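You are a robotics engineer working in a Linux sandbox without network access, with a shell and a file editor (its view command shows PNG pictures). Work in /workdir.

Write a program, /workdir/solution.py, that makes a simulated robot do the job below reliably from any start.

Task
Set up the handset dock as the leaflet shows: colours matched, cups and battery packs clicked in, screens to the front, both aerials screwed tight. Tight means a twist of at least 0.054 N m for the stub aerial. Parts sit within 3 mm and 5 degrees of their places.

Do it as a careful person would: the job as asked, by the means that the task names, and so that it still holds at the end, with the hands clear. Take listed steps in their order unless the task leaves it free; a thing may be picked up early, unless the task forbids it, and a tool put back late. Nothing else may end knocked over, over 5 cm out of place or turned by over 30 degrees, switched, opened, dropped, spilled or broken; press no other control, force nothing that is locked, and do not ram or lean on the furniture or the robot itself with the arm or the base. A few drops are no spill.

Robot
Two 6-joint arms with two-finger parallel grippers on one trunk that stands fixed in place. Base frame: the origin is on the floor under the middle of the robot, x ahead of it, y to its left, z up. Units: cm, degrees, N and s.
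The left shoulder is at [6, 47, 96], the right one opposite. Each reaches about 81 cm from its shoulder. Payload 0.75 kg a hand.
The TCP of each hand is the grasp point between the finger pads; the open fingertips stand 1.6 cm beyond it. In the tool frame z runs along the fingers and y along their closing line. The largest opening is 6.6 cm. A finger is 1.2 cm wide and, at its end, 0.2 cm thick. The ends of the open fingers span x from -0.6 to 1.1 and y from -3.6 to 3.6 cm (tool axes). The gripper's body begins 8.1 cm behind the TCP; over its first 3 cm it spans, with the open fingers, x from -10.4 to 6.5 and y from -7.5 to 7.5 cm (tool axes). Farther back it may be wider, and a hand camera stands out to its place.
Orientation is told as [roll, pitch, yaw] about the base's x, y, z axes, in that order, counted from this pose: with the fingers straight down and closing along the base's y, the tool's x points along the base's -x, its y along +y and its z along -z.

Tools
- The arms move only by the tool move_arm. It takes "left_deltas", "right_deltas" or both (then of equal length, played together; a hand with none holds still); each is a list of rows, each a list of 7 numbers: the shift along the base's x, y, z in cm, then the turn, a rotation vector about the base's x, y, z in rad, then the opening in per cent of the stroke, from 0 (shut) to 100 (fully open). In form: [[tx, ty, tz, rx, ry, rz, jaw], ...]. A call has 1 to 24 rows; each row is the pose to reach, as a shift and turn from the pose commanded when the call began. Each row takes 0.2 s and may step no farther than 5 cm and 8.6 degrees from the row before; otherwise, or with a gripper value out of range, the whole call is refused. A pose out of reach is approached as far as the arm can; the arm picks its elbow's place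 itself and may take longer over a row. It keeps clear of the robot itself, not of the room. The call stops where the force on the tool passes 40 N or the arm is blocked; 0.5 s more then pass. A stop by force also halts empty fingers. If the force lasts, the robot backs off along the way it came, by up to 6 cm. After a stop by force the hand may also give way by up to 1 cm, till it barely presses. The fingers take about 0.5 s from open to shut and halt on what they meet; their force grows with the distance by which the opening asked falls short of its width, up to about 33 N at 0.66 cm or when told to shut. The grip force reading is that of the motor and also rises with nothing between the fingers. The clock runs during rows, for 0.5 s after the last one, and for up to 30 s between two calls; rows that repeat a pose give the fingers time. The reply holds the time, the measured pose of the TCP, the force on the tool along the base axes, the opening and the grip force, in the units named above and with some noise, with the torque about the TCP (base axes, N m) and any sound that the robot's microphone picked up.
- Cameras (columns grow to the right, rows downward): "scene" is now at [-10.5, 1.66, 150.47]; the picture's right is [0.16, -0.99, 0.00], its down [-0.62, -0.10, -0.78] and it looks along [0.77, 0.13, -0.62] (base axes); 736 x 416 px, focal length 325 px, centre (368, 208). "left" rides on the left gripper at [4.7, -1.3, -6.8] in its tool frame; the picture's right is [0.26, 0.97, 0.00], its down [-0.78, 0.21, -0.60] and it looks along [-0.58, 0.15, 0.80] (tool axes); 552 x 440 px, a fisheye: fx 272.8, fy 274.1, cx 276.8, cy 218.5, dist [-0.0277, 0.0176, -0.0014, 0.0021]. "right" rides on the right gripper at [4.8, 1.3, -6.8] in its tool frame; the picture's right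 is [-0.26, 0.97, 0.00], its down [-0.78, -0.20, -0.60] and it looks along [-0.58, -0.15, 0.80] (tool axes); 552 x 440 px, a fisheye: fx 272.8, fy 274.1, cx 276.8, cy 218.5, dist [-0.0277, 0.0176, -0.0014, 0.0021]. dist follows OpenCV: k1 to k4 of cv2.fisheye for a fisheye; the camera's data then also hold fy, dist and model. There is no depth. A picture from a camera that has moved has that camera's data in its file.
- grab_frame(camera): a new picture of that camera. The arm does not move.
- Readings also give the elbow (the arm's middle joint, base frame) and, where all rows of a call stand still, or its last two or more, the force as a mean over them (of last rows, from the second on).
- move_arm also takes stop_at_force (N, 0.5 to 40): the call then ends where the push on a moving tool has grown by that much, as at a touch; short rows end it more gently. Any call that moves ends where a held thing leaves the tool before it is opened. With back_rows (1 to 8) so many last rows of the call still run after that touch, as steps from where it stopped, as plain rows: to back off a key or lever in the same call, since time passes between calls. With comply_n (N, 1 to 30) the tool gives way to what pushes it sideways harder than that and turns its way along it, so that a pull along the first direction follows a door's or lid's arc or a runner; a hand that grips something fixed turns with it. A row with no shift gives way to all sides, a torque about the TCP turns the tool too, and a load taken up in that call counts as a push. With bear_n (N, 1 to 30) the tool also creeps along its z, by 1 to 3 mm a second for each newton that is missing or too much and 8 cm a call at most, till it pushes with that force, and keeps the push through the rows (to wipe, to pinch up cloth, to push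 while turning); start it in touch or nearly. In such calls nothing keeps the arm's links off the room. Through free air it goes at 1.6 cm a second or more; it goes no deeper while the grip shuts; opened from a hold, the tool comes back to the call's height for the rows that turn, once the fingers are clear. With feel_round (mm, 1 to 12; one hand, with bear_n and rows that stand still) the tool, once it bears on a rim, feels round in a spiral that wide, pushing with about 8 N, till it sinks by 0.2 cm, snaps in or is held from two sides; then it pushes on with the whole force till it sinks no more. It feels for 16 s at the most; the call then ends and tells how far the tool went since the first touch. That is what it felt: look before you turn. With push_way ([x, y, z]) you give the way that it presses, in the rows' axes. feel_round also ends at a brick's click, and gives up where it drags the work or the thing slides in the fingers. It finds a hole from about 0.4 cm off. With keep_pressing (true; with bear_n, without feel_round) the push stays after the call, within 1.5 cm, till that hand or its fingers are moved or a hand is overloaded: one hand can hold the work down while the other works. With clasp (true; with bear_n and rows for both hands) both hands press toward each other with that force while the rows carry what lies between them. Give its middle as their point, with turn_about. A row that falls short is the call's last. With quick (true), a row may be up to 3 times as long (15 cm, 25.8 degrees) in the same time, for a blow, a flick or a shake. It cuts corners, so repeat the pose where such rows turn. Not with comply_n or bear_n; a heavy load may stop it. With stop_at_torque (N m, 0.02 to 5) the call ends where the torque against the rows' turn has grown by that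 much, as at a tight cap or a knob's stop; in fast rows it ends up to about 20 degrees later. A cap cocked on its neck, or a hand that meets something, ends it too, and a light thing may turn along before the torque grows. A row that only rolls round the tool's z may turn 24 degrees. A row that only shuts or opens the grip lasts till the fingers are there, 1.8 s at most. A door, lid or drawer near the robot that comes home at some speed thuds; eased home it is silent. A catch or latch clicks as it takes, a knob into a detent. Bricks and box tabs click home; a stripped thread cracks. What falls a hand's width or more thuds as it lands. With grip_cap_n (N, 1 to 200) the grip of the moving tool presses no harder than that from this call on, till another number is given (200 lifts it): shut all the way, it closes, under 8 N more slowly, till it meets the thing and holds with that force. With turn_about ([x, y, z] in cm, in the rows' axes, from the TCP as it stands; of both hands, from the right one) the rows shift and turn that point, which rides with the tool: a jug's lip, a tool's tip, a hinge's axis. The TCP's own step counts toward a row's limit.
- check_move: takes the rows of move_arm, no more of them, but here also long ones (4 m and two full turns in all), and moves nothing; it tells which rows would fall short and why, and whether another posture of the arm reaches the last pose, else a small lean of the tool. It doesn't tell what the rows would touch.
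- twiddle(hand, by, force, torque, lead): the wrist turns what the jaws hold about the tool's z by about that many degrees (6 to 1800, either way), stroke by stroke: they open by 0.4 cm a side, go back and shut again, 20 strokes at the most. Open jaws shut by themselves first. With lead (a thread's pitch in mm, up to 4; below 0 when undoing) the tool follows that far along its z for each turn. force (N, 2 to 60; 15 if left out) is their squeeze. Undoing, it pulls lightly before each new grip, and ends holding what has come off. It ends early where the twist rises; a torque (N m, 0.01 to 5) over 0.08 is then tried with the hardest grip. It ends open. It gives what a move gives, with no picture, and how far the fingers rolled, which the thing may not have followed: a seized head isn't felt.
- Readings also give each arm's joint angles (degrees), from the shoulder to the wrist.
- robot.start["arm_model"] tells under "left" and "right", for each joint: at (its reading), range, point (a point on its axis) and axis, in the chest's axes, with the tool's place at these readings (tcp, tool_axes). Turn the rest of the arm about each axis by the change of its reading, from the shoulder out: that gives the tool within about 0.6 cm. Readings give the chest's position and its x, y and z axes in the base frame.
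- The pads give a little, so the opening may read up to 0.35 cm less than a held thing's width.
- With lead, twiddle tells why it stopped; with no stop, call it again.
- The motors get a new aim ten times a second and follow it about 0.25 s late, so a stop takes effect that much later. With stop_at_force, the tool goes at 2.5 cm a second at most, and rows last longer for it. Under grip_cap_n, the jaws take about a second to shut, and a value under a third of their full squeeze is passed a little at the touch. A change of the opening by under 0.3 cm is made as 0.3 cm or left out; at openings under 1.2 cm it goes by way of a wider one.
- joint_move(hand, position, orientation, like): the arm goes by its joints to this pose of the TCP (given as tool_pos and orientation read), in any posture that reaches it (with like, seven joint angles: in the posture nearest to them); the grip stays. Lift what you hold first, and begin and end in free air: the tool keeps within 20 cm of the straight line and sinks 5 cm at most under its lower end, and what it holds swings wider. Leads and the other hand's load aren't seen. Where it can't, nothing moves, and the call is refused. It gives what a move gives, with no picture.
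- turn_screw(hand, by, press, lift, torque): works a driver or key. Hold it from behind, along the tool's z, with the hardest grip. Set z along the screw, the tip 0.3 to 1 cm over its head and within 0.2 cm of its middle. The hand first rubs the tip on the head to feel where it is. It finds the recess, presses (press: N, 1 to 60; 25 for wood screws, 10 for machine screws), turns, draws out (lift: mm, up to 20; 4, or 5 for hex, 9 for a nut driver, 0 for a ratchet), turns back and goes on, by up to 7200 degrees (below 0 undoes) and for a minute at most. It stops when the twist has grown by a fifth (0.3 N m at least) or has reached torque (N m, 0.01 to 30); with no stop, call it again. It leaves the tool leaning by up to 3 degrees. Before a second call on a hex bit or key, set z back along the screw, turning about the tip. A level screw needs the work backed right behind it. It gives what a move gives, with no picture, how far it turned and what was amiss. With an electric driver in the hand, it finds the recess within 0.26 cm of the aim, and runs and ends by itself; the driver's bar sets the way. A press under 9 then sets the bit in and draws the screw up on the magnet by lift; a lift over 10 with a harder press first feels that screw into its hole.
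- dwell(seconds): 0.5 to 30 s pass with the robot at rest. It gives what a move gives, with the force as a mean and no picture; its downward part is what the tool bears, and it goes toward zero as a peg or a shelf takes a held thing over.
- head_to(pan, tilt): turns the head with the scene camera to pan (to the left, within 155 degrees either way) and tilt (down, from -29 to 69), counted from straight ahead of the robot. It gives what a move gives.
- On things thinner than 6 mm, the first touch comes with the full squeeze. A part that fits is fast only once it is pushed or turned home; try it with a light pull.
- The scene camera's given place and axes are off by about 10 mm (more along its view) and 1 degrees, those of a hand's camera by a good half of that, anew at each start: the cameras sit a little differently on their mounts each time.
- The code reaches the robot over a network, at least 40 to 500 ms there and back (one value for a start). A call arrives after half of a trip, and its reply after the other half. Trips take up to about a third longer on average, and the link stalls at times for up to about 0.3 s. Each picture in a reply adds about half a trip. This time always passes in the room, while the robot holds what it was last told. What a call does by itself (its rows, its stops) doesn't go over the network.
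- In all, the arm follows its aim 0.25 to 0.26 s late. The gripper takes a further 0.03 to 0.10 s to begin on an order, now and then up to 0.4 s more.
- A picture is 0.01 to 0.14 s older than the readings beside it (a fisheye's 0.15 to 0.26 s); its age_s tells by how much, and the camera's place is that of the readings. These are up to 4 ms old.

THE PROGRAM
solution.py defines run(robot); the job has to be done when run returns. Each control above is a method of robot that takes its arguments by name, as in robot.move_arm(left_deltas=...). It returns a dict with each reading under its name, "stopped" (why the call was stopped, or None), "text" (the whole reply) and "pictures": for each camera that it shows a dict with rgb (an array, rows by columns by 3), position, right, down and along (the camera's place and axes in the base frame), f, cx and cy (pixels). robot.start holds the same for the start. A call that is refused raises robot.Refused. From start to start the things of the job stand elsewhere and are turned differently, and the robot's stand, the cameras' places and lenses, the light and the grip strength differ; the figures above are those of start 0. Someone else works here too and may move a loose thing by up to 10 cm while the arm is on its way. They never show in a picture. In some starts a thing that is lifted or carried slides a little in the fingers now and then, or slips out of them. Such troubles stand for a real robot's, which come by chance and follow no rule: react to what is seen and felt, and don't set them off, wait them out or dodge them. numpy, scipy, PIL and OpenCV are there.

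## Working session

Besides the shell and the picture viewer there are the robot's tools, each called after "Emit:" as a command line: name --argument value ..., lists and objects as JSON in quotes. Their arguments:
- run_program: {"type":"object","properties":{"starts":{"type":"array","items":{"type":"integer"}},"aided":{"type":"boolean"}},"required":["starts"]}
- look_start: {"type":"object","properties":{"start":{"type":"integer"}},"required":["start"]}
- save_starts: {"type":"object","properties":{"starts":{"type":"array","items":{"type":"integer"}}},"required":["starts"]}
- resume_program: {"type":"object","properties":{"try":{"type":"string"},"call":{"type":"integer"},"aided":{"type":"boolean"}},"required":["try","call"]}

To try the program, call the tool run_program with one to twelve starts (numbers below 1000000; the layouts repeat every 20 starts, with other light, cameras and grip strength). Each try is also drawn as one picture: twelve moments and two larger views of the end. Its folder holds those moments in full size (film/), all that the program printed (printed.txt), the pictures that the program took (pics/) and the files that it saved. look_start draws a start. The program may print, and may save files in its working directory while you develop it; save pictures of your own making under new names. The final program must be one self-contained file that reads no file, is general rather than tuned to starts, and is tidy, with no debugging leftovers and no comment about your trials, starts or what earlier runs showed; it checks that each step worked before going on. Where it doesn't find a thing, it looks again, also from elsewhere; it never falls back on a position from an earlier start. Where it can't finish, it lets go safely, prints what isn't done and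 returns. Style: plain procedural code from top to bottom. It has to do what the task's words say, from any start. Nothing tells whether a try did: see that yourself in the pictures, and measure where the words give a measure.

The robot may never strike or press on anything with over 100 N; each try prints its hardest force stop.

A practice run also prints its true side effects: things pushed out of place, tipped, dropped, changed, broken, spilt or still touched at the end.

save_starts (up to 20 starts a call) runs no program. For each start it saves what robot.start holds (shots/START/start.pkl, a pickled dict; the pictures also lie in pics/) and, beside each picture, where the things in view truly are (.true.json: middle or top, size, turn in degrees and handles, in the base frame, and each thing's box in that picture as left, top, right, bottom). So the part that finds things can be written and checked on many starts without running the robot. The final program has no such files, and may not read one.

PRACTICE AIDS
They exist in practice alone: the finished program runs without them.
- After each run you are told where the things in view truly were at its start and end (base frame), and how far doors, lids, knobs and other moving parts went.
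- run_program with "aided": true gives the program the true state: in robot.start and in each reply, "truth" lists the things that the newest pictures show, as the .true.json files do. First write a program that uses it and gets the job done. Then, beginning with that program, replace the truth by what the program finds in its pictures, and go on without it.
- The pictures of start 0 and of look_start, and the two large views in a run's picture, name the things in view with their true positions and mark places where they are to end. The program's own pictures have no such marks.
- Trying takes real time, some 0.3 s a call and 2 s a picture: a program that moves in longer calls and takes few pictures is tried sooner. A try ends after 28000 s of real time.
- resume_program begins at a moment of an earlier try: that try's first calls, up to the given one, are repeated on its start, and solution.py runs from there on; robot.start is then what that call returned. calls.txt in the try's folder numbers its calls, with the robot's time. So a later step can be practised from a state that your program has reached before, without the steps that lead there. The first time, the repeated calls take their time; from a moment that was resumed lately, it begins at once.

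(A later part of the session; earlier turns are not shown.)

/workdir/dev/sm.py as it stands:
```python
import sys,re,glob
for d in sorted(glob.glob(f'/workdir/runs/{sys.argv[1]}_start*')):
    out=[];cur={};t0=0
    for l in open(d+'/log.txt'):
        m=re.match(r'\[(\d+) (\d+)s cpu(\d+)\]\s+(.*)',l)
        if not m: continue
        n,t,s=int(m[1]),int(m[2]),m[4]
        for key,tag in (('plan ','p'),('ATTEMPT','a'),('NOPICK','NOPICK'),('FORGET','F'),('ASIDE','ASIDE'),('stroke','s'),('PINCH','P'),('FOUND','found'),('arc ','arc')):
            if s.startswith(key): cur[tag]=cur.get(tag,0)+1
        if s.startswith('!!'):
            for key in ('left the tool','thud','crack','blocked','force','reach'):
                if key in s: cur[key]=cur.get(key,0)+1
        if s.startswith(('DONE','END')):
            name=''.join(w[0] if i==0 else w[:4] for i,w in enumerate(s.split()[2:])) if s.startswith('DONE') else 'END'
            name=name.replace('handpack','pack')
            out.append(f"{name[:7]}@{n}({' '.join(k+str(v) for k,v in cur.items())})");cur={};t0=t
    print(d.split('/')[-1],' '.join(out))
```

Emit:
run_program --starts '[141,149,153,134,120,131]' --aided true

```text
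start 141: the program ran to its end; ended at 1719 s after 935 calls; force stops 0; side effects: none; picture: runs/031_start141/film.png
truly, at the start (base frame, cm): blue handset middle [49.0, 21.5, 76.9], turned -88.0 degrees; blue stylus middle [36.2, -44.9, 81.0], turned -90.0 degrees; green handset middle [49.0, 30.0, 76.9], turned -92.0 degrees; green stylus middle [36.2, -33.9, 81.0], turned -90.0 degrees; yellow handset middle [49.0, 13.0, 76.9], turned -89.0 degrees; yellow stylus middle [36.2, -39.4, 81.0], turned -90.0 degrees; blue cup middle [53.0, -44.0, 77.7], turned -86.0 degrees; battery pack middle [34.5, 16.0, 76.5], turned -93.0 degrees; green cup middle [53.0, -33.5, 77.7], turned -93.0 degrees; battery pack middle [34.5, 8.0, 76.5], turned -88.0 degrees; yellow cup middle [44.5, -39.5, 77.7], turned -88.0 degrees; battery pack middle [34.5, 0.0, 76.5], turned -86.0 degrees; stub aerial middle [43.5, -31.5, 80.2], turned -90.0 degrees; stub aerial middle [43.5, -47.5, 80.2], turned -90.0 degrees; charging dock middle [46.5, -9.0, 77.6], turned -90.0 degrees; dock board middle [43.0, -9.0, 76.4], turned -90.0 degrees
truly, at the end (base frame, cm): blue handset middle [45.6, 1.9, 85.1], turned 93.0 degrees; blue stylus middle [42.4, -2.9, 81.3], turned 14.0 degrees; green handset middle [45.9, -8.0, 85.1], turned 92.0 degrees; green stylus middle [42.8, -13.2, 81.3], turned -30.0 degrees; yellow handset middle [46.3, -18.1, 85.1], turned 92.0 degrees; yellow stylus middle [43.3, -23.4, 81.3], turned -31.0 degrees; blue cup middle [45.5, 2.0, 79.9], turned -87.0 degrees; battery pack middle [47.2, -7.9, 85.8], turned 92.0 degrees; green cup middle [45.9, -8.0, 79.9], turned -88.0 degrees; battery pack middle [46.9, 2.0, 85.8], turned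 93.0 degrees; yellow cup middle [46.4, -18.0, 79.9], turned -88.0 degrees; battery pack middle [47.6, -18.0, 85.8], turned 92.0 degrees; stub aerial middle [49.7, 5.9, 83.4], turned -77.0 degrees; stub aerial middle [51.0, -23.6, 83.4], turned -15.0 degrees; teal t-shirt middle [37.1, -68.6, 78.7], its own corners (two of the hem, then the upper outer ends) [[37.0, -76.6, 75.2], [35.9, -69.2, 75.1], [46.4, -63.7, 75.1], [28.8, -74.0, 75.1]], the middle of its top edge [38.4, -60.2, 75.5], 19% lying open; washcloth middle [58.0, -64.8, 77.2], its own corners [[56.9, -69.6, 75.3], [64.1, -60.8, 75.3], [54.6, -62.7, 78.9], [48.7, -71.8, 75.3]], 28% lying open
truly, parts that move: left drawer of the table slides from 0 (shut) to 310 (open) mm: 0 at the start, 0 to 0 on the way, 0 at the end; right drawer of the table slides from 0 (shut) to 310 (open) mm: 0 at the start, 0 to 0 on the way, 0 at the end
The dock is set up.

start 149: the program ran to its end; ended at 2238 s after 1284 calls; force stops 0; side effects: none; picture: runs/031_start149/film.png
truly, at the start (base frame, cm): blue handset middle [59.0, 31.5, 76.9], turned -88.0 degrees; blue stylus middle [46.2, -34.9, 81.0], turned -90.0 degrees; green handset middle [57.9, 40.9, 76.9], turned 113.0 degrees; green stylus middle [46.2, -23.9, 81.0], turned -90.0 degrees; yellow handset middle [59.0, 23.0, 76.9], turned -89.0 degrees; yellow stylus middle [46.2, -29.4, 81.0], turned -90.0 degrees; blue cup middle [62.2, -33.3, 77.7], turned -124.0 degrees; battery pack middle [44.5, 26.0, 76.5], turned -93.0 degrees; green cup middle [63.0, -23.5, 77.7], turned -93.0 degrees; battery pack middle [44.5, 18.0, 76.5], turned -88.0 degrees; yellow cup middle [54.5, -29.5, 77.7], turned -88.0 degrees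; battery pack middle [44.5, 10.0, 76.5], turned -86.0 degrees; stub aerial middle [53.5, -21.5, 80.2], turned -90.0 degrees; stub aerial middle [53.5, -37.5, 80.2], turned -90.0 degrees; dock board middle [53.0, 1.0, 76.4], turned -90.0 degrees; charging dock middle [56.5, 1.0, 77.6], turned -90.0 degrees
truly, at the end (base frame, cm): blue handset middle [55.9, 11.6, 85.1], turned 90.0 degrees; blue stylus middle [52.5, 6.9, 81.3], turned -128.0 degrees; green handset middle [55.9, 1.6, 85.2], turned 91.0 degrees; green stylus middle [52.6, -3.6, 81.3], turned -62.0 degrees; yellow handset middle [55.9, -8.3, 85.1], turned 91.0 degrees; yellow stylus middle [52.6, -13.7, 81.3], turned -79.0 degrees; blue cup middle [55.8, 11.6, 79.9], turned -90.0 degrees; battery pack middle [57.2, 1.6, 85.9], turned 91.0 degrees; green cup middle [55.9, 1.6, 80.0], turned -89.0 degrees; yellow cup middle [55.9, -8.4, 79.9], turned -89.0 degrees; battery pack middle [57.2, -8.3, 85.8], turned 91.0 degrees; stub aerial middle [60.2, 15.5, 83.4], turned -99.0 degrees; stub aerial middle [60.4, -14.1, 83.4], turned 27.0 degrees; teal t-shirt middle [47.1, -58.6, 78.7], its own corners (two of the hem, then the upper outer ends) [[47.0, -66.6, 75.2], [46.0, -59.2, 75.1], [56.4, -53.7, 75.1], [38.8, -64.0, 75.1]], the middle of its top edge [48.4, -50.3, 75.5], 19% lying open
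truly, parts that move: left drawer of the table slides from 0 (shut) to 310 (open) mm: 0 at the start, 0 to 0 on the way, 0 at the end; right drawer of the table slides from 0 (shut) to 310 (open) mm: 0 at the start, 0 to 0 on the way, 0 at the end
The dock is set up.

start 153: the program ran to its end; ended at 1768 s after 927 calls; force stops 0; side effects: none; picture: runs/031_start153/film.png
truly, at the start (base frame, cm): blue handset middle [49.0, 26.5, 76.9], turned -88.0 degrees; blue stylus middle [36.2, -39.9, 81.0], turned -90.0 degrees; green handset middle [49.0, 35.0, 76.9], turned -92.0 degrees; green stylus middle [36.2, -28.9, 81.0], turned -90.0 degrees; yellow handset middle [49.0, 18.0, 76.9], turned -89.0 degrees; yellow stylus middle [36.2, -34.4, 81.0], turned -90.0 degrees; blue cup middle [53.0, -39.0, 77.7], turned -86.0 degrees; battery pack middle [34.5, 21.0, 76.5], turned -93.0 degrees; green cup middle [53.0, -28.5, 77.7], turned -93.0 degrees; battery pack middle [34.5, 13.0, 76.5], turned -88.0 degrees; yellow cup middle [45.8, -34.3, 77.7], turned -112.0 degrees; battery pack middle [34.5, 5.0, 76.5], turned -86.0 degrees; stub aerial middle [43.5, -26.5, 80.2], turned -90.0 degrees; stub aerial middle [43.5, -42.5, 80.2], turned -90.0 degrees; charging dock middle [46.5, -4.0, 77.6], turned -90.0 degrees; dock board middle [43.0, -4.0, 76.4], turned -90.0 degrees
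truly, at the end (base frame, cm): blue handset middle [44.8, 7.0, 85.1], turned 94.0 degrees; blue stylus middle [41.3, 1.6, 81.3], turned 7.0 degrees; green handset middle [45.5, -2.9, 85.1], turned 94.0 degrees; green stylus middle [42.5, -8.5, 81.3], turned -75.0 degrees; yellow handset middle [46.2, -12.9, 85.1], turned 94.0 degrees; yellow stylus middle [43.1, -17.9, 81.3], turned 25.0 degrees; blue cup middle [44.8, 7.0, 79.9], turned -86.0 degrees; battery pack middle [46.8, -2.8, 85.8], turned 94.0 degrees; green cup middle [45.5, -3.0, 79.9], turned -86.0 degrees; battery pack middle [46.1, 7.1, 85.8], turned 94.0 degrees; yellow cup middle [46.2, -12.9, 79.9], turned -86.0 degrees; battery pack middle [47.5, -12.8, 85.8], turned 94.0 degrees; stub aerial middle [48.9, 11.1, 83.4], turned -109.0 degrees; stub aerial middle [51.0, -18.4, 83.4], turned 18.0 degrees; teal t-shirt middle [37.1, -63.6, 78.7], its own corners (two of the hem, then the upper outer ends) [[37.0, -71.6, 75.2], [35.9, -64.2, 75.1], [46.4, -58.7, 75.1], [28.8, -69.0, 75.1]], the middle of its top edge [38.4, -55.2, 75.5], 19% lying open; washcloth middle [58.0, -59.8, 77.2], its own corners [[56.9, -64.6, 75.3], [64.1, -55.8, 75.3], [54.6, -57.7, 78.9], [48.7, -66.8, 75.3]], 28% lying open
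truly, parts that move: left drawer of the table slides from 0 (shut) to 310 (open) mm: 0 at the start, 0 to 0 on the way, 0 at the end; right drawer of the table slides from 0 (shut) to 310 (open) mm: 0 at the start, 0 to 0 on the way, 0 at the end
The dock is set up.

start 134: the program ran to its end; ended at 2223 s after 1214 calls; force stops 0; side effects: none; picture: runs/031_start134/film.png
truly, at the start (base frame, cm): blue handset middle [59.0, 26.5, 76.9], turned -88.0 degrees; blue stylus middle [46.2, -39.9, 81.0], turned -90.0 degrees; green handset middle [59.0, 35.0, 76.9], turned -92.0 degrees; green stylus middle [46.2, -28.9, 81.0], turned -90.0 degrees; yellow handset middle [59.0, 18.0, 76.9], turned -89.0 degrees; yellow stylus middle [46.2, -34.4, 81.0], turned -90.0 degrees; blue cup middle [63.2, -40.8, 77.7], turned 136.0 degrees; battery pack middle [44.5, 21.0, 76.5], turned -93.0 degrees; green cup middle [63.0, -28.5, 77.7], turned -93.0 degrees; battery pack middle [44.5, 13.0, 76.5], turned -88.0 degrees; yellow cup middle [54.5, -34.5, 77.7], turned -88.0 degrees; battery pack middle [44.5, 5.0, 76.5], turned -86.0 degrees; stub aerial middle [53.5, -26.5, 80.2], turned -90.0 degrees; stub aerial middle [53.5, -42.5, 80.2], turned -90.0 degrees; dock board middle [53.0, -4.0, 76.4], turned -90.0 degrees; right drawer of the table middle [54.8, -34.0, 65.5], slid to 0.0 (shut 0.0, open 31.0)
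truly, at the end (base frame, cm): blue handset middle [56.2, 6.7, 85.1], turned 91.0 degrees; blue stylus middle [52.7, 1.6, 81.3], turned -133.0 degrees; green handset middle [56.5, -3.2, 85.2], turned 91.0 degrees; green stylus middle [53.3, -8.6, 81.3], turned -55.0 degrees; yellow handset middle [56.7, -13.2, 85.1], turned 92.0 degrees; yellow stylus middle [53.6, -18.3, 81.3], turned -55.0 degrees; blue cup middle [56.2, 6.7, 79.9], turned -88.0 degrees; battery pack middle [57.8, -3.2, 85.9], turned 90.0 degrees; green cup middle [56.5, -3.3, 80.0], turned -89.0 degrees; battery pack middle [57.5, 6.7, 85.8], turned 91.0 degrees; yellow cup middle [56.8, -13.3, 79.9], turned -89.0 degrees; battery pack middle [58.0, -13.2, 85.8], turned 92.0 degrees; stub aerial middle [60.5, 10.6, 83.4], turned -113.0 degrees; stub aerial middle [61.3, -18.9, 83.4], turned -75.0 degrees; teal t-shirt middle [47.1, -63.6, 78.7], its own corners (two of the hem, then the upper outer ends) [[47.0, -71.6, 75.2], [45.9, -64.2, 75.1], [56.4, -58.7, 75.1], [38.8, -69.0, 75.1]], the middle of its top edge [48.4, -55.3, 75.5], 19% lying open
truly, parts that move: right drawer of the table slides from 0 (shut) to 310 (open) mm: 0 at the start, 0 to 0 on the way, 0 at the end; left drawer of the table slides from 0 (shut) to 310 (open) mm: 0 at the start, 0 to 0 on the way, 0 at the end; brown mailer left front ear turns from 90 (shut) to 0 (open) degrees: -0 at the start, -0 to -0 on the way, -0 at the end
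The dock is set up.

start 120: the program ran to its end; ended at 2172 s after 1268 calls; force stops 0; side effects: none; picture: runs/031_start120/film.png
truly, at the start (base frame, cm): blue handset middle [59.0, 31.5, 76.9], turned -88.0 degrees; blue stylus middle [46.2, -34.9, 81.0], turned -90.0 degrees; green handset middle [59.0, 40.0, 76.9], turned -92.0 degrees; green stylus middle [46.2, -23.9, 81.0], turned -90.0 degrees; yellow handset middle [59.0, 23.0, 76.9], turned -89.0 degrees; yellow stylus middle [46.2, -29.4, 81.0], turned -90.0 degrees; blue cup middle [63.0, -34.0, 77.7], turned -86.0 degrees; battery pack middle [44.5, 26.0, 76.5], turned -93.0 degrees; green cup middle [63.0, -23.5, 77.7], turned -93.0 degrees; battery pack middle [44.5, 18.0, 76.5], turned -88.0 degrees; yellow cup middle [54.5, -29.5, 77.7], turned -88.0 degrees; battery pack middle [44.5, 10.0, 76.5], turned -86.0 degrees; stub aerial middle [53.5, -21.5, 80.2], turned -90.0 degrees; stub aerial middle [53.5, -37.5, 80.2], turned -90.0 degrees; dock board middle [53.0, 1.0, 76.4], turned -90.0 degrees; charging dock middle [56.5, 1.0, 77.6], turned -90.0 degrees
truly, at the end (base frame, cm): blue handset middle [55.7, 11.8, 85.1], turned 92.0 degrees; blue stylus middle [52.5, 6.9, 81.3], turned -121.0 degrees; green handset middle [56.0, 1.7, 85.2], turned 94.0 degrees; green stylus middle [52.4, -3.6, 81.3], turned -54.0 degrees; yellow handset middle [56.3, -8.2, 85.1], turned 92.0 degrees; yellow stylus middle [53.2, -13.1, 81.3], turned -32.0 degrees; blue cup middle [55.7, 11.8, 79.9], turned -88.0 degrees; battery pack middle [57.3, 1.8, 85.9], turned 94.0 degrees; green cup middle [56.0, 1.8, 80.0], turned -87.0 degrees; battery pack middle [57.0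, 11.8, 85.8], turned 92.0 degrees; yellow cup middle [56.4, -8.2, 79.9], turned -88.0 degrees; battery pack middle [57.6, -8.1, 85.8], turned 92.0 degrees; stub aerial middle [59.9, 15.7, 83.4], turned -120.0 degrees; stub aerial middle [61.0, -13.8, 83.4], turned 32.0 degrees; teal t-shirt middle [47.1, -58.6, 78.7], its own corners (two of the hem, then the upper outer ends) [[47.1, -66.6, 75.2], [46.0, -59.2, 75.1], [56.5, -53.7, 75.1], [38.9, -64.0, 75.1]], the middle of its top edge [48.4, -50.2, 75.5], 19% lying open
truly, parts that move: right drawer of the table slides from 0 (shut) to 310 (open) mm: 0 at the start, 0 to 0 on the way, 0 at the end; left drawer of the table slides from 0 (shut) to 310 (open) mm: 0 at the start, 0 to 0 on the way, 0 at the end; brown mailer left front ear turns from 90 (shut) to 0 (open) degrees: -0 at the start, -0 to -0 on the way, -0 at the end
The dock is set up.

start 131: the program ran to its end; ended at 2373 s after 1243 calls; force stops 0; side effects: none; picture: runs/031_start131/film.png
truly, at the start (base frame, cm): blue handset middle [59.0, 26.5, 76.9], turned -88.0 degrees; blue stylus middle [46.2, -39.9, 81.0], turned -90.0 degrees; green handset middle [57.7, 36.3, 76.9], turned 103.0 degrees; green stylus middle [46.2, -28.9, 81.0], turned -90.0 degrees; yellow handset middle [59.0, 18.0, 76.9], turned -89.0 degrees; yellow stylus middle [46.2, -34.4, 81.0], turned -90.0 degrees; blue cup middle [63.0, -39.0, 77.7], turned -86.0 degrees; battery pack middle [44.5, 21.0, 76.5], turned -93.0 degrees; green cup middle [63.0, -28.5, 77.7], turned -93.0 degrees; battery pack middle [44.5, 13.0, 76.5], turned -88.0 degrees; yellow cup middle [54.5, -34.5, 77.7], turned -88.0 degrees; battery pack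 middle [44.5, 5.0, 76.5], turned -86.0 degrees; stub aerial middle [53.5, -26.5, 80.2], turned -90.0 degrees; stub aerial middle [53.5, -42.5, 80.2], turned -90.0 degrees; dock board middle [53.0, -4.0, 76.4], turned -90.0 degrees; charging dock middle [56.5, -4.0, 77.6], turned -90.0 degrees
truly, at the end (base frame, cm): blue handset middle [55.9, 6.7, 85.1], turned 91.0 degrees; blue stylus middle [52.6, 2.0, 81.3], turned -33.0 degrees; green handset middle [56.1, -3.2, 85.2], turned 90.0 degrees; green stylus middle [52.8, -8.0, 81.3], turned -55.0 degrees; yellow handset middle [56.3, -13.2, 85.1], turned 91.0 degrees; yellow stylus middle [53.0, -18.6, 81.3], turned -78.0 degrees; blue cup middle [55.8, 6.8, 79.9], turned -89.0 degrees; battery pack middle [57.4, -3.2, 85.9], turned 90.0 degrees; green cup middle [56.0, -3.2, 80.0], turned -90.0 degrees; battery pack middle [57.2, 6.7, 85.8], turned 91.0 degrees; yellow cup middle [56.3, -13.2, 79.9], turned -89.0 degrees; battery pack middle [57.6, -13.1, 85.8], turned 91.0 degrees; stub aerial middle [60.1, 10.7, 83.4], turned -55.0 degrees; stub aerial middle [60.8, -18.9, 83.4], turned -69.0 degrees; teal t-shirt middle [47.1, -63.6, 78.7], its own corners (two of the hem, then the upper outer ends) [[47.0, -71.6, 75.2], [45.9, -64.2, 75.1], [56.4, -58.7, 75.1], [38.8, -69.0, 75.1]], the middle of its top edge [48.4, -55.3, 75.5], 19% lying open
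truly, parts that move: left drawer of the table slides from 0 (shut) to 310 (open) mm: 0 at the start, 0 to 0 on the way, 0 at the end; right drawer of the table slides from 0 (shut) to 310 (open) mm: 0 at the start, 0 to 0 on the way, 0 at the end
The dock is set up.
```

```bash
cd /workdir; python3 dev/aer2.py 031 | cut -c1-220; python3 dev/twist.py 031; python3 dev/sm.py 031 | sed 's/[a-z]*@[0-9]*(p[0-9] a[0-9]) //g; s/[a-z]*@[0-9]*(P1) //g' | cut -c1-400; python3 dev/creep.py 031_start153 0 50
```

```text
031_start120 true total 1437 counted at end of thread 1661.45 stops before .12..1.1.1.1...........1....1.....1..1....1 after 23 dock [-0.5 0.1 2. ] yaw 2.0 tilt 0
031_start120 true total 1440 counted at end of thread 1431.99 stops before ............................... after 01001010123 dock [-0.4 -0.2 2. ] yaw 2.0 tilt 0
031_start131 true total 1438 counted at end of thread 1475.63 stops before .................................... after 012000100010 dock [-0.3 -0.1 2. ] yaw 2.0 tilt 0
031_start131 true total 1441 counted at end of thread 1483.68 stops before ............................. after 0123 dock [-0.4 -0.2 2. ] yaw 1.0 tilt 0
031_start134 true total 1439 counted at end of thread 1468.46 stops before .................................... after 120123 dock [-0.1 0. 2. ] yaw 1.0 tilt 0
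031_start134 true total 1439 counted at end of thread 1432.99 stops before ............................ after 00120120123 dock [ 0. -0.3 2. ] yaw 2.0 tilt 0
031_start141 true total 1437 counted at end of thread 1467.51 stops before .......................... after 123 dock [-0.5 0. 2. ] yaw 3.0 tilt 0
031_start141 true total 1440 counted at end of thread 1456.29 stops before ............1 after 23 dock [-0.5 0. 2. ] yaw 3.0 tilt 0
031_start149 true total 1439 counted at end of thread 1587.28 stops before 1.....1.12...1..................12....1 after 200123 dock [-0.3 0. 2. ] yaw 1.0 tilt 0
031_start149 true total 1441 counted at end of thread 1461.65 stops before ...............1...................1 after 0100123 dock [-0.6 -0.4 2. ] yaw 0.0 tilt 0
031_start153 true total 1436 counted at end of thread 1456.87 stops before .................... after 0120120100 dock [-0.9 0. 2. ] yaw 4.0 tilt 0
031_start153 true total 1440 counted at end of thread 1463.99 stops before ............1 after 23 dock [-0.9 0. 2. ] yaw 4.0 tilt 0
031_start120 tilt 48 grip 24 free 0.21 +-0.02 rise [-0.04  0.07  0.01  0.07] stops 10000123
031_start120 tilt 47 grip 24 free 0.11 +-0.03 rise [0.07 0.09 0.04 0.06] stops 01001010123
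031_start131 tilt 62 grip 24 free 0.19 +-0.02 rise [0.06 0.06 0.05 0.05 0.01 0.06 0.02 0.05] stops 0012000100010
031_start131 tilt 29 grip 25 free 0.09 +-0.02 rise [0.05] stops 00123
031_start134 tilt 75 grip 25 free 0.19 +-0.03 rise [0.13] stops 0120123
031_start134 tilt 31 grip 25 free 0.12 +-0.02 rise [0.1  0.1  0.13] stops 00120120123
031_start141 tilt 51 grip 25 free 0.19 +-0.03 rise [] stops 0123
031_start141 tilt 12 grip 25 free 0.07 +-0.01 rise [] stops 123
031_start149 tilt 48 grip 26 free 0.14 +-0.03 rise [0.03 0.06 0.22 0.13] stops 0001200123
031_start149 tilt 49 grip 25 free 0.13 +-0.02 rise [0.16 0.16 0.19] stops 0100123
031_start153 tilt 35 grip 24 free 0.21 +-0.02 rise [0.06 0.15 0.1  0.02 0.09] stops 0120120100
031_start153 tilt 12 grip 24 free 0.06 +-0.01 rise [] stops 123
031_start120 tdockan@66() bcup@187(p3 NOPICK1 a1) laeri@1003(p2 a3 arc1 s45) raeri@1260(p1 a1 arc1 s42) END@1262()
031_start131 tdockan@69() laeri@1015(p2 a1 arc1 s48) raeri@1235(p1 a1 arc1 s33) END@1237()
031_start134 tdockan@69() bcup@210(p4 NOPICK1 a1) laeri@973(p2 a1 arc1 s42) raeri@1206(p1 a1 arc1 s39) END@1208()
031_start141 tdockan@100(F1 found1) laeri@814(p2 a1 arc1 s29) raeri@926(p1 a1 arc1 s15) END@929()
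031_start149 tdockan@71() bstyl@674(p2 NOPICK1 a1) laeri@975(p2 a1 arc1 s45) raeri@1276(p1 a3 arc1 s43) END@1278()
031_start153 tdockan@66() laeri@807(p2 a1 arc1 s30) raeri@918(p1 a1 arc1 s15) END@921()
aerial at [[-0.84  0.01 -0.54  3.31]
 [-0.    1.    0.01 -0.02]
 [ 0.54  0.01 -0.84  6.09]
 [ 0.    0.    0.    1.  ]]
grip point [0.09 0.04 1.07] height 5.964670884258437
650 2 [ 4.4  14.77  9.54] y [0.99 0.13 0.01] z [ 0.08 -0.54 -0.84] F [-3.  4.  6.] gap 1.04
      truth [ 4.4 14.8  8.2]
652 2 [ 4.39 14.76  9.58] y [0.99 0.13 0.01] z [ 0.08 -0.54 -0.84] F [-4.  4.  7.] gap 1.04
653 13 [ 4.27 14.77  9.57] y [ 0.74 -0.67  0.01] z [-0.37 -0.42 -0.83] F [-11.   6.   3.] gap 1.04
654 2 [ 4.26 14.91  9.38] y [ 0.74 -0.68  0.01] z [-0.38 -0.42 -0.83] F [-7.  4.  2.] gap 2.44
      truth [ 4.4 14.8  8.2]
656 13 [ 4.33 14.88  9.7 ] y [0.89 0.46 0.01] z [ 0.27 -0.5  -0.83] F [ 9. -4. -4.] gap 2.44
657 2 [ 4.34 14.89  9.69] y [0.89 0.46 0.01] z [ 0.27 -0.5  -0.82] F [ 9. -5. -1.] gap 1.04
658 18 [ 4.28 14.9   9.63] y [ 0.74 -0.68  0.01] z [-0.38 -0.42 -0.82] F [-10.   6.   2.] gap 1.04
659 2 [ 4.22 14.95  9.44] y [ 0.73 -0.68  0.01] z [-0.38 -0.42 -0.83] F [-9.  5.  1.] gap 2.44
      truth [ 4.3 14.8  8.2]
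661 13 [ 4.32 14.75  9.66] y [0.89 0.46 0.01] z [ 0.27 -0.5  -0.83] F [ 8. -4. -3.] gap 2.44
662 2 [ 4.33 14.78  9.63] y [0.89 0.46 0.01] z [ 0.27 -0.5  -0.82] F [ 9. -4. -1.] gap 1.04
663 18 [ 4.08 14.82  9.57] y [ 0.74 -0.67  0.01] z [-0.38 -0.42 -0.83] F [-12.   6.   2.] gap 1.04
664 2 [ 4.02 14.92  9.38] y [ 0.73 -0.68  0.  ] z [-0.38 -0.41 -0.83] F [-12.   6.   1.] gap 2.44
      truth [ 4.2 14.8  8.2]
666 13 [ 4.02 14.81  9.74] y [0.89 0.46 0.01] z [ 0.27 -0.5  -0.82] F [ 7. -5. -4.] gap 2.44
667 2 [ 4.17 14.91  9.74] y [0.88 0.47 0.01] z [ 0.28 -0.5  -0.82] F [ 7. -4. -1.] gap 1.04
668 18 [ 4.03 14.89  9.63] y [ 0.74 -0.67  0.01] z [-0.38 -0.42 -0.82] F [-12.   7.   3.] gap 1.04
669 2 [ 4.01 15.02  9.24] y [ 0.73 -0.68  0.  ] z [-0.38 -0.41 -0.83] F [-14.   7.   1.] gap 2.44
      truth [ 4.1 14.9  8.1]
671 13 [ 3.92 14.83  9.7 ] y [0.89 0.46 0.01] z [ 0.27 -0.5  -0.82] F [ 7. -3. -2.] gap 2.44
672 2 [ 4.08 14.95  9.73] y [0.88 0.47 0.01] z [ 0.28 -0.49 -0.82] F [ 7. -4. -1.] gap 1.04
673 18 [ 3.96 14.93  9.66] y [ 0.74 -0.67  0.01] z [-0.38 -0.43 -0.82] F [-13.   7.   4.] gap 1.04
674 2 [ 3.97 15.01  9.26] y [ 0.74 -0.68  0.  ] z [-0.38 -0.42 -0.82] F [-13.   7.   2.] gap 2.44
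      truth [ 4.  14.9  8.1]
676 13 [ 3.89 14.83  9.65] y [0.89 0.46 0.01] z [ 0.27 -0.49 -0.83] F [ 8. -4. -4.] gap 2.44
677 2 [ 3.99 14.93  9.67] y [0.88 0.48 0.01] z [ 0.28 -0.5  -0.82] F [ 9. -5. -1.] gap 1.04
678 18 [ 3.84 14.9   9.58] y [ 0.74 -0.67  0.  ] z [-0.38 -0.42 -0.82] F [-13.   8.   3.] gap 1.04
679 2 [ 4.02 14.84  9.42] y [ 0.74 -0.67  0.01] z [-0.37 -0.43 -0.82] F [-2.  1.  3.] gap 2.44
      truth [ 3.9 14.9  8.1]
681 13 [ 3.91 14.82  9.65] y [0.88 0.47 0.01] z [ 0.28 -0.49 -0.82] F [ 8. -4. -4.] gap 2.44
682 2 [ 3.89 14.94  9.61] y [0.88 0.48 0.02] z [ 0.28 -0.49 -0.82] F [ 8. -5. -1.] gap 1.04
683 18 [ 3.68 14.95  9.52] y [ 0.75 -0.67  0.  ] z [-0.38 -0.43 -0.82] F [-14.   8.   4.] gap 1.04
684 2 [ 3.83 15.    9.24] y [ 0.74 -0.67  0.  ] z [-0.38 -0.42 -0.83] F [-13.   7.   2.] gap 2.44
      truth [ 3.8 15.   8.1]
686 13 [ 3.66 14.89  9.71] y [0.88 0.47 0.01] z [ 0.27 -0.5  -0.82] F [ 9. -5. -3.] gap 2.44
687 2 [ 3.73 15.01  9.71] y [0.88 0.47 0.01] z [ 0.28 -0.5  -0.82] F [ 8. -4. -1.] gap 1.04
688 18 [ 3.6  14.99  9.63] y [ 0.75 -0.66  0.  ] z [-0.38 -0.43 -0.82] F [-14.   8.   5.] gap 1.04
689 2 [ 3.67 15.04  9.27] y [ 0.75 -0.66 -0.  ] z [-0.38 -0.42 -0.82] F [-13.   7.   2.] gap 2.44
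      truth [ 3.7 15.   8.1]
691 13 [ 3.61 14.97  9.76] y [0.88 0.48 0.01] z [ 0.28 -0.49 -0.82] F [ 8. -4. -4.] gap 2.44
692 2 [ 3.64 15.06  9.72] y [0.88 0.48 0.01] z [ 0.28 -0.5  -0.82] F [ 8. -4. -1.] gap 1.04
693 18 [ 3.63 15.04  9.65] y [ 0.75 -0.66 -0.  ] z [-0.38 -0.43 -0.82] F [-15.   8.   4.] gap 1.04
694 2 [ 3.83 14.92  9.37] y [ 0.75 -0.66  0.01] z [-0.37 -0.43 -0.82] F [-4.  2.  2.] gap 2.41
      truth [ 3.6 15.   8. ]
696 13 [ 3.54 14.87  9.7 ] y [0.88 0.47 0.02] z [ 0.28 -0.5  -0.82] F [ 7. -4. -3.] gap 2.41
697 2 [ 3.63 15.01  9.72] y [0.87 0.49 0.01] z [ 0.29 -0.49 -0.82] F [ 6. -3. -1.] gap 1.04
698 18 [ 3.41 14.97  9.6 ] y [ 0.75 -0.67 -0.  ] z [-0.38 -0.43 -0.82] F [-16.  10.   6.] gap 1.04
699 2 [ 3.75 14.83  9.42] y [ 0.75 -0.66  0.02] z [-0.37 -0.43 -0.82] F [-4.  2.  2.] gap 2.44
      truth [ 3.5 15.   8. ]
701 13 [ 3.5  14.91  9.69] y [0.88 0.48 0.01] z [ 0.28 -0.49 -0.82] F [ 7. -3. -4.] gap 2.44
```

```bash
cd /workdir; for r in 120 149; do grep -h "stroke\| arc " runs/031_start$r/log.txt | cut -c1-150 | awk '$8!="0" || /arc/' ; echo; done;  grep -h "stroke\| arc " runs/031_start120/log.txt | cut -c1-150 | head -47; grep -h "!!.*torque" runs/031_start120/log.txt | head -3
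```

```text
[754 1128s cpu81] arc 10 45
[761 1140s cpu82] stroke 10.01 7.46 54.79 1 [0.13, 0.17, -0.19] 1.07 [-0.04  0.03 -0.  ] 23.5
[766 1145s cpu82] stroke 10.49 8.63 74.79 2 [0.15, 0.19, -0.22] 1.07 [ 0.03 -0.02 -0.  ] 24.9
[783 1173s cpu84] stroke 10.43 8.93 183.99 1 [-0.03, 0.22, -0.16] 1.07 [ 0.07 -0.02  0.  ] 23.8
[795 1191s cpu85] stroke 10.74 9.7 248.38 1 [0.13, 0.17, -0.19] 1.07 [ 0.17 -0.03 -0.  ] 27.8
[807 1208s cpu86] stroke 10.5 9.19 312.78 1 [0.15, 0.28, -0.22] 1.07 [ 0.2  -0.08 -0.  ] 27.4
[818 1226s cpu87] stroke 10.42 9.11 377.75 1 [0.14, 0.28, -0.15] 1.07 [ 0.22 -0.07 -0.  ] 27.9
[880 1358s cpu93] stroke 10.57 9.48 889.98 1 [-0.09, 0.26, -0.17] 1.04 [ 0.31 -0.1   0.  ] 24.5
[908 1411s cpu95] stroke 10.33 9.19 1088.55 1 [-0.09, 0.21, -0.18] 1.07 [ 0.38 -0.11  0.  ] 23.2
[941 1478s cpu98] stroke 10.34 9.19 1332.07 1 [0.0, 0.27, -0.21] 1.07 [ 0.4  -0.11  0.  ] 23.3
[957 1506s cpu99] stroke 10.42 8.85 1440.98 1 [-0.01, 0.29, -0.19] 1.04 [ 0.42 -0.13  0.  ] 27.0
[986 1558s cpu102] stroke 10.27 8.95 1639.12 1 [0.02, 0.26, -0.31] 1.07 [ 0.46 -0.14  0.  ] 23.2
[992 1567s cpu102] stroke 10.33 -12.0 1661.45 2 [-0.04, 0.15, -0.21] 1.07 [ 0.45 -0.15 -0.  ] 23.3
[999 1575s cpu103] stroke 10.68 9.8 1681.45 3 [0.07, 0.26, -0.2] 1.01 [ 0.46 -0.15 -0.  ] 25.8
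[1042 1636s cpu107] arc 10 45
[1205 2050s cpu161] stroke 10.0 2.88 1451.99 1 [0.04, -0.12, -0.27] 1.04 [ 0.11  0.12 -0.  ] 24.1
[1220 2089s cpu165] stroke 10.58 -26.04 1578.36 1 [-0.06, -0.07, -0.17] 1.04 [0.07 0.09 0.  ] 25.0
[1234 2113s cpu166] stroke 10.56 4.88 1643.31 1 [0.02, -0.1, -0.23] 1.04 [0.12 0.13 0.  ] 25.8
[1244 2133s cpu168] stroke 10.81 9.08 1708.19 1 [0.1, -0.17, -0.17] 1.04 [-0.01  0.12  0.  ] 25.3
[1250 2139s cpu169] stroke 10.48 4.54 1728.19 2 [0.05, -0.16, -0.24] 1.01 [-0.04  0.18  0.  ] 24.9
[1256 2146s cpu169] stroke 10.58 0.62 1748.19 3 [0.1, -0.06, -0.27] 1.04 [-0.05  0.16  0.  ] 24.7

[735 1164s cpu76] arc 10 45
[737 1168s cpu76] stroke 0.12 -13.28 20.0 1 [0.11, 0.1, -0.19] 1.02 [0. 0. 0.] 32.9
[769 1235s cpu79] stroke 10.41 9.04 264.57 1 [0.18, 0.21, -0.18] 1.05 [ 0.09 -0.04  0.  ] 24.1
[781 1252s cpu80] stroke 10.58 9.34 329.35 1 [-0.13, 0.09, -0.16] 1.05 [ 0.14 -0.03  0.  ] 27.3
[786 1257s cpu81] stroke 10.37 8.54 349.35 2 [0.18, 0.16, -0.22] 1.05 [ 0.13 -0.03 -0.  ] 26.3
[807 1295s cpu83] stroke 10.43 9.27 504.85 1 [-0.06, 0.11, -0.16] 1.08 [ 0.18 -0.05  0.  ] 28.0
[905 1520s cpu92] stroke 10.1 8.46 1336.03 1 [-0.15, 0.08, -0.11] 1.02 [ 0.3  -0.06  0.  ] 23.6
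[910 1525s cpu92] stroke 10.3 8.63 1356.03 2 [-0.15, 0.13, -0.16] 1.05 [ 0.31 -0.06  0.  ] 26.3
[937 1578s cpu95] stroke 10.49 9.43 1555.51 1 [-0.13, 0.14, -0.15] 1.05 [ 0.29 -0.06  0.  ] 23.6
[943 1588s cpu95] stroke 10.38 -21.4 1587.28 2 [0.08, 0.12, -0.31] 1.05 [ 0.31 -0.05  0.  ] 23.9
[961 1620s cpu97] stroke 10.35 8.89 1697.61 1 [0.11, 0.21, -0.3] 1.02 [ 0.33 -0.08  0.  ] 25.0
[966 1626s cpu97] stroke 10.45 9.11 1717.61 2 [0.09, 0.27, -0.22] 1.05 [ 0.35 -0.07  0.  ] 25.5
[971 1633s cpu98] stroke 10.11 -7.34 1737.61 3 [0.02, 0.14, -0.34] 1.02 [ 0.35 -0.07  0.  ] 25.5
[1031 1712s cpu102] arc 10 40
[1109 1892s cpu108] stroke 9.97 -25.36 625.06 1 [-0.02, -0.02, -0.1] 1.02 [ 0.1   0.04 -0.  ] 26.1
[1224 2131s cpu117] stroke 10.0 -25.6 1421.86 1 [-0.1, 0.05, -0.17] 1.02 [ 0.31  0.16 -0.  ] 25.6
[1238 2153s cpu117] stroke 10.41 2.61 1481.65 1 [0.07, 0.0, -0.26] 1.02 [ 0.26  0.15 -0.  ] 26.9
[1258 2190s cpu119] stroke 10.37 1.13 1581.22 1 [-0.02, -0.1, -0.28] 1.02 [ 0.34  0.21 -0.  ] 26.2
[1265 2199s cpu119] stroke 10.54 -2.2 1601.22 2 [0.01, -0.14, -0.2] 1.05 [ 0.3   0.23 -0.  ] 27.5
[1272 2210s cpu119] stroke 10.53 -4.02 1621.22 3 [-0.06, -0.06, -0.26] 1.02 [ 0.29  0.23 -0.  ] 24.7

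[754 1128s cpu81] arc 10 45
[756 1134s cpu81] stroke 0.19 -34.6 34.79 0 [-0.18, 0.04, 0.05] 1.04 [0. 0. 0.] 33.2
[761 1140s cpu82] stroke 10.01 7.46 54.79 1 [0.13, 0.17, -0.19] 1.07 [-0.04  0.03 -0.  ] 23.5
[766 1145s cpu82] stroke 10.49 8.63 74.79 2 [0.15, 0.19, -0.22] 1.07 [ 0.03 -0.02 -0.  ] 24.9
[773 1155s cpu83] stroke 10.01 -34.46 119.27 0 [-0.01, -0.04, 0.07] 1.07 [ 0.05 -0.04 -0.  ] 27.5
[778 1166s cpu83] stroke 10.32 -34.4 163.99 0 [-0.18, 0.14, 0.05] 1.07 [ 0.05 -0.02  0.  ] 27.9
[783 1173s cpu84] stroke 10.43 8.93 183.99 1 [-0.03, 0.22, -0.16] 1.07 [ 0.07 -0.02  0.  ] 23.8
[790 1185s cpu84] stroke 10.14 -34.26 228.38 0 [-0.18, 0.15, 0.1] 1.07 [ 0.16 -0.04 -0.  ] 27.1
[795 1191s cpu85] stroke 10.74 9.7 248.38 1 [0.13, 0.17, -0.19] 1.07 [ 0.17 -0.03 -0.  ] 27.8
[802 1201s cpu85] stroke 10.13 -34.27 292.78 0 [0.08, 0.2, 0.15] 1.07 [ 0.2  -0.06 -0.  ] 23.1
[807 1208s cpu86] stroke 10.5 9.19 312.78 1 [0.15, 0.28, -0.22] 1.07 [ 0.2  -0.08 -0.  ] 27.4
[813 1220s cpu86] stroke 10.33 -34.64 357.75 0 [-0.07, 0.24, 0.05] 1.07 [ 0.23 -0.08 -0.  ] 22.8
[818 1226s cpu87] stroke 10.42 9.11 377.75 1 [0.14, 0.28, -0.15] 1.07 [ 0.22 -0.07 -0.  ] 27.9
[825 1236s cpu87] stroke 10.78 -33.61 422.14 0 [0.07, 0.28, 0.22] 1.07 [ 0.26 -0.09 -0.  ] 27.0
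[830 1247s cpu88] stroke 10.63 -34.07 466.84 0 [-0.16, 0.23, 0.15] 1.07 [ 0.24 -0.08 -0.  ] 27.0
[835 1259s cpu88] stroke 10.63 -34.27 511.74 0 [-0.09, 0.21, 0.14] 1.07 [ 0.27 -0.09  0.  ] 23.7
[840 1271s cpu89] stroke 10.79 -34.22 556.75 0 [-0.1, 0.27, 0.14] 1.07 [ 0.26 -0.09  0.  ] 23.6
[845 1283s cpu89] stroke 10.55 -34.23 601.54 0 [-0.15, 0.17, 0.16] 1.07 [ 0.26 -0.09  0.  ] 25.9
[850 1295s cpu90] stroke 10.57 -34.46 646.57 0 [-0.16, 0.15, 0.11] 1.07 [ 0.27 -0.09  0.  ] 23.5
[855 1307s cpu90] stroke 10.61 -34.05 691.22 0 [0.08, 0.22, 0.19] 1.07 [ 0.3  -0.08  0.  ] 23.6
[860 1319s cpu91] stroke 10.55 -34.1 735.88 0 [-0.15, 0.3, 0.22] 1.07 [ 0.31 -0.08  0.  ] 24.1
[865 1328s cpu91] stroke 10.36 -34.05 780.28 0 [-0.01, 0.22, 0.15] 1.07 [ 0.3  -0.09  0.  ] 27.7
[870 1340s cpu92] stroke 10.57 -34.35 825.21 0 [-0.14, 0.21, 0.15] 1.07 [ 0.31 -0.09  0.  ] 27.5
[875 1352s cpu92] stroke 10.4 -34.37 869.98 0 [-0.12, 0.13, 0.16] 1.1 [ 0.29 -0.09  0.  ] 23.0
[880 1358s cpu93] stroke 10.57 9.48 889.98 1 [-0.09, 0.26, -0.17] 1.04 [ 0.31 -0.1   0.  ] 24.5
[886 1370s cpu93] stroke 9.98 -34.29 934.26 0 [-0.14, 0.23, 0.15] 1.07 [ 0.33 -0.11 -0.  ] 24.4
[891 1380s cpu94] stroke 10.14 -34.59 978.99 0 [-0.16, 0.28, 0.13] 1.07 [ 0.33 -0.12 -0.  ] 27.8
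[896 1393s cpu94] stroke 10.26 -34.61 1023.86 0 [-0.2, 0.21, 0.14] 1.07 [ 0.34 -0.11 -0.  ] 27.4
[903 1405s cpu95] stroke 10.06 -34.64 1068.55 0 [-0.14, 0.2, 0.16] 1.07 [ 0.36 -0.11  0.  ] 23.8
[908 1411s cpu95] stroke 10.33 9.19 1088.55 1 [-0.09, 0.21, -0.18] 1.07 [ 0.38 -0.11  0.  ] 23.2
[914 1421s cpu96] stroke 10.34 -34.36 1133.25 0 [-0.2, 0.23, 0.14] 1.07 [ 0.4  -0.12 -0.  ] 23.7
[919 1433s cpu96] stroke 10.3 -34.6 1178.15 0 [-0.17, 0.09, 0.13] 1.07 [ 0.39 -0.12  0.  ] 23.6
[924 1445s cpu96] stroke 10.29 -34.26 1222.7 0 [-0.19, 0.23, 0.16] 1.07 [ 0.41 -0.12  0.  ] 27.5
[931 1460s cpu97] stroke 10.34 -34.36 1267.4 0 [-0.15, 0.14, 0.15] 1.07 [ 0.41 -0.12  0.  ] 24.3
[936 1472s cpu97] stroke 10.06 -34.61 1312.07 0 [-0.02, 0.25, 0.11] 1.07 [ 0.41 -0.12  0.  ] 23.6
[941 1478s cpu98] stroke 10.34 9.19 1332.07 1 [0.0, 0.27, -0.21] 1.07 [ 0.4  -0.11  0.  ] 23.3
[947 1488s cpu98] stroke 10.5 -33.88 1376.46 0 [-0.02, 0.29, 0.17] 1.07 [ 0.43 -0.14 -0.  ] 24.0
[952 1500s cpu99] stroke 10.33 -34.2 1420.98 0 [-0.14, 0.0, 0.17] 1.07 [ 0.41 -0.13  0.  ] 23.7
[957 1506s cpu99] stroke 10.42 8.85 1440.98 1 [-0.01, 0.29, -0.19] 1.04 [ 0.42 -0.13  0.  ] 27.0
[964 1519s cpu100] stroke 10.73 -34.22 1485.94 0 [-0.22, 0.14, 0.11] 1.07 [ 0.44 -0.13 -0.  ] 24.7
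[971 1530s cpu100] stroke 10.13 -33.9 1529.97 0 [-0.11, 0.24, 0.24] 1.07 [ 0.43 -0.14 -0.  ] 24.1
[976 1543s cpu101] stroke 10.31 -34.44 1574.72 0 [-0.02, 0.06, 0.17] 1.07 [ 0.43 -0.13  0.  ] 24.0
[981 1552s cpu101] stroke 10.39 -34.01 1619.12 0 [-0.22, 0.13, 0.24] 1.07 [ 0.43 -0.14  0.  ] 24.1
[986 1558s cpu102] stroke 10.27 8.95 1639.12 1 [0.02, 0.26, -0.31] 1.07 [ 0.46 -0.14  0.  ] 23.2
[992 1567s cpu102] stroke 10.33 -12.0 1661.45 2 [-0.04, 0.15, -0.21] 1.07 [ 0.45 -0.15 -0.  ] 23.3
[999 1575s cpu103] stroke 10.68 9.8 1681.45 3 [0.07, 0.26, -0.2] 1.01 [ 0.46 -0.15 -0.  ] 25.8
[1042 1636s cpu107] arc 10 45
[761 1140s cpu82]   !! move_arm stopped in row 3 (left hand): the torque grew by the amount asked; the commanded pose is now the measured one ['stopped in row 3 (left hand): the torque grew by the amount asked; the commanded pose is now the measured one']
[766 1145s cpu82]   !! move_arm stopped in row 3 (left hand): the torque grew by the amount asked; the commanded pose is now the measured one ['stopped in row 3 (left hand): the torque grew by the amount asked; the commanded pose is now the measured one']
[783 1173s cpu84]   !! move_arm stopped in row 3 (left hand): the torque grew by the amount asked; the commanded pose is now the measured one ['stopped in row 3 (left hand): the torque grew by the amount asked; the commanded pose is now the measured one']
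```

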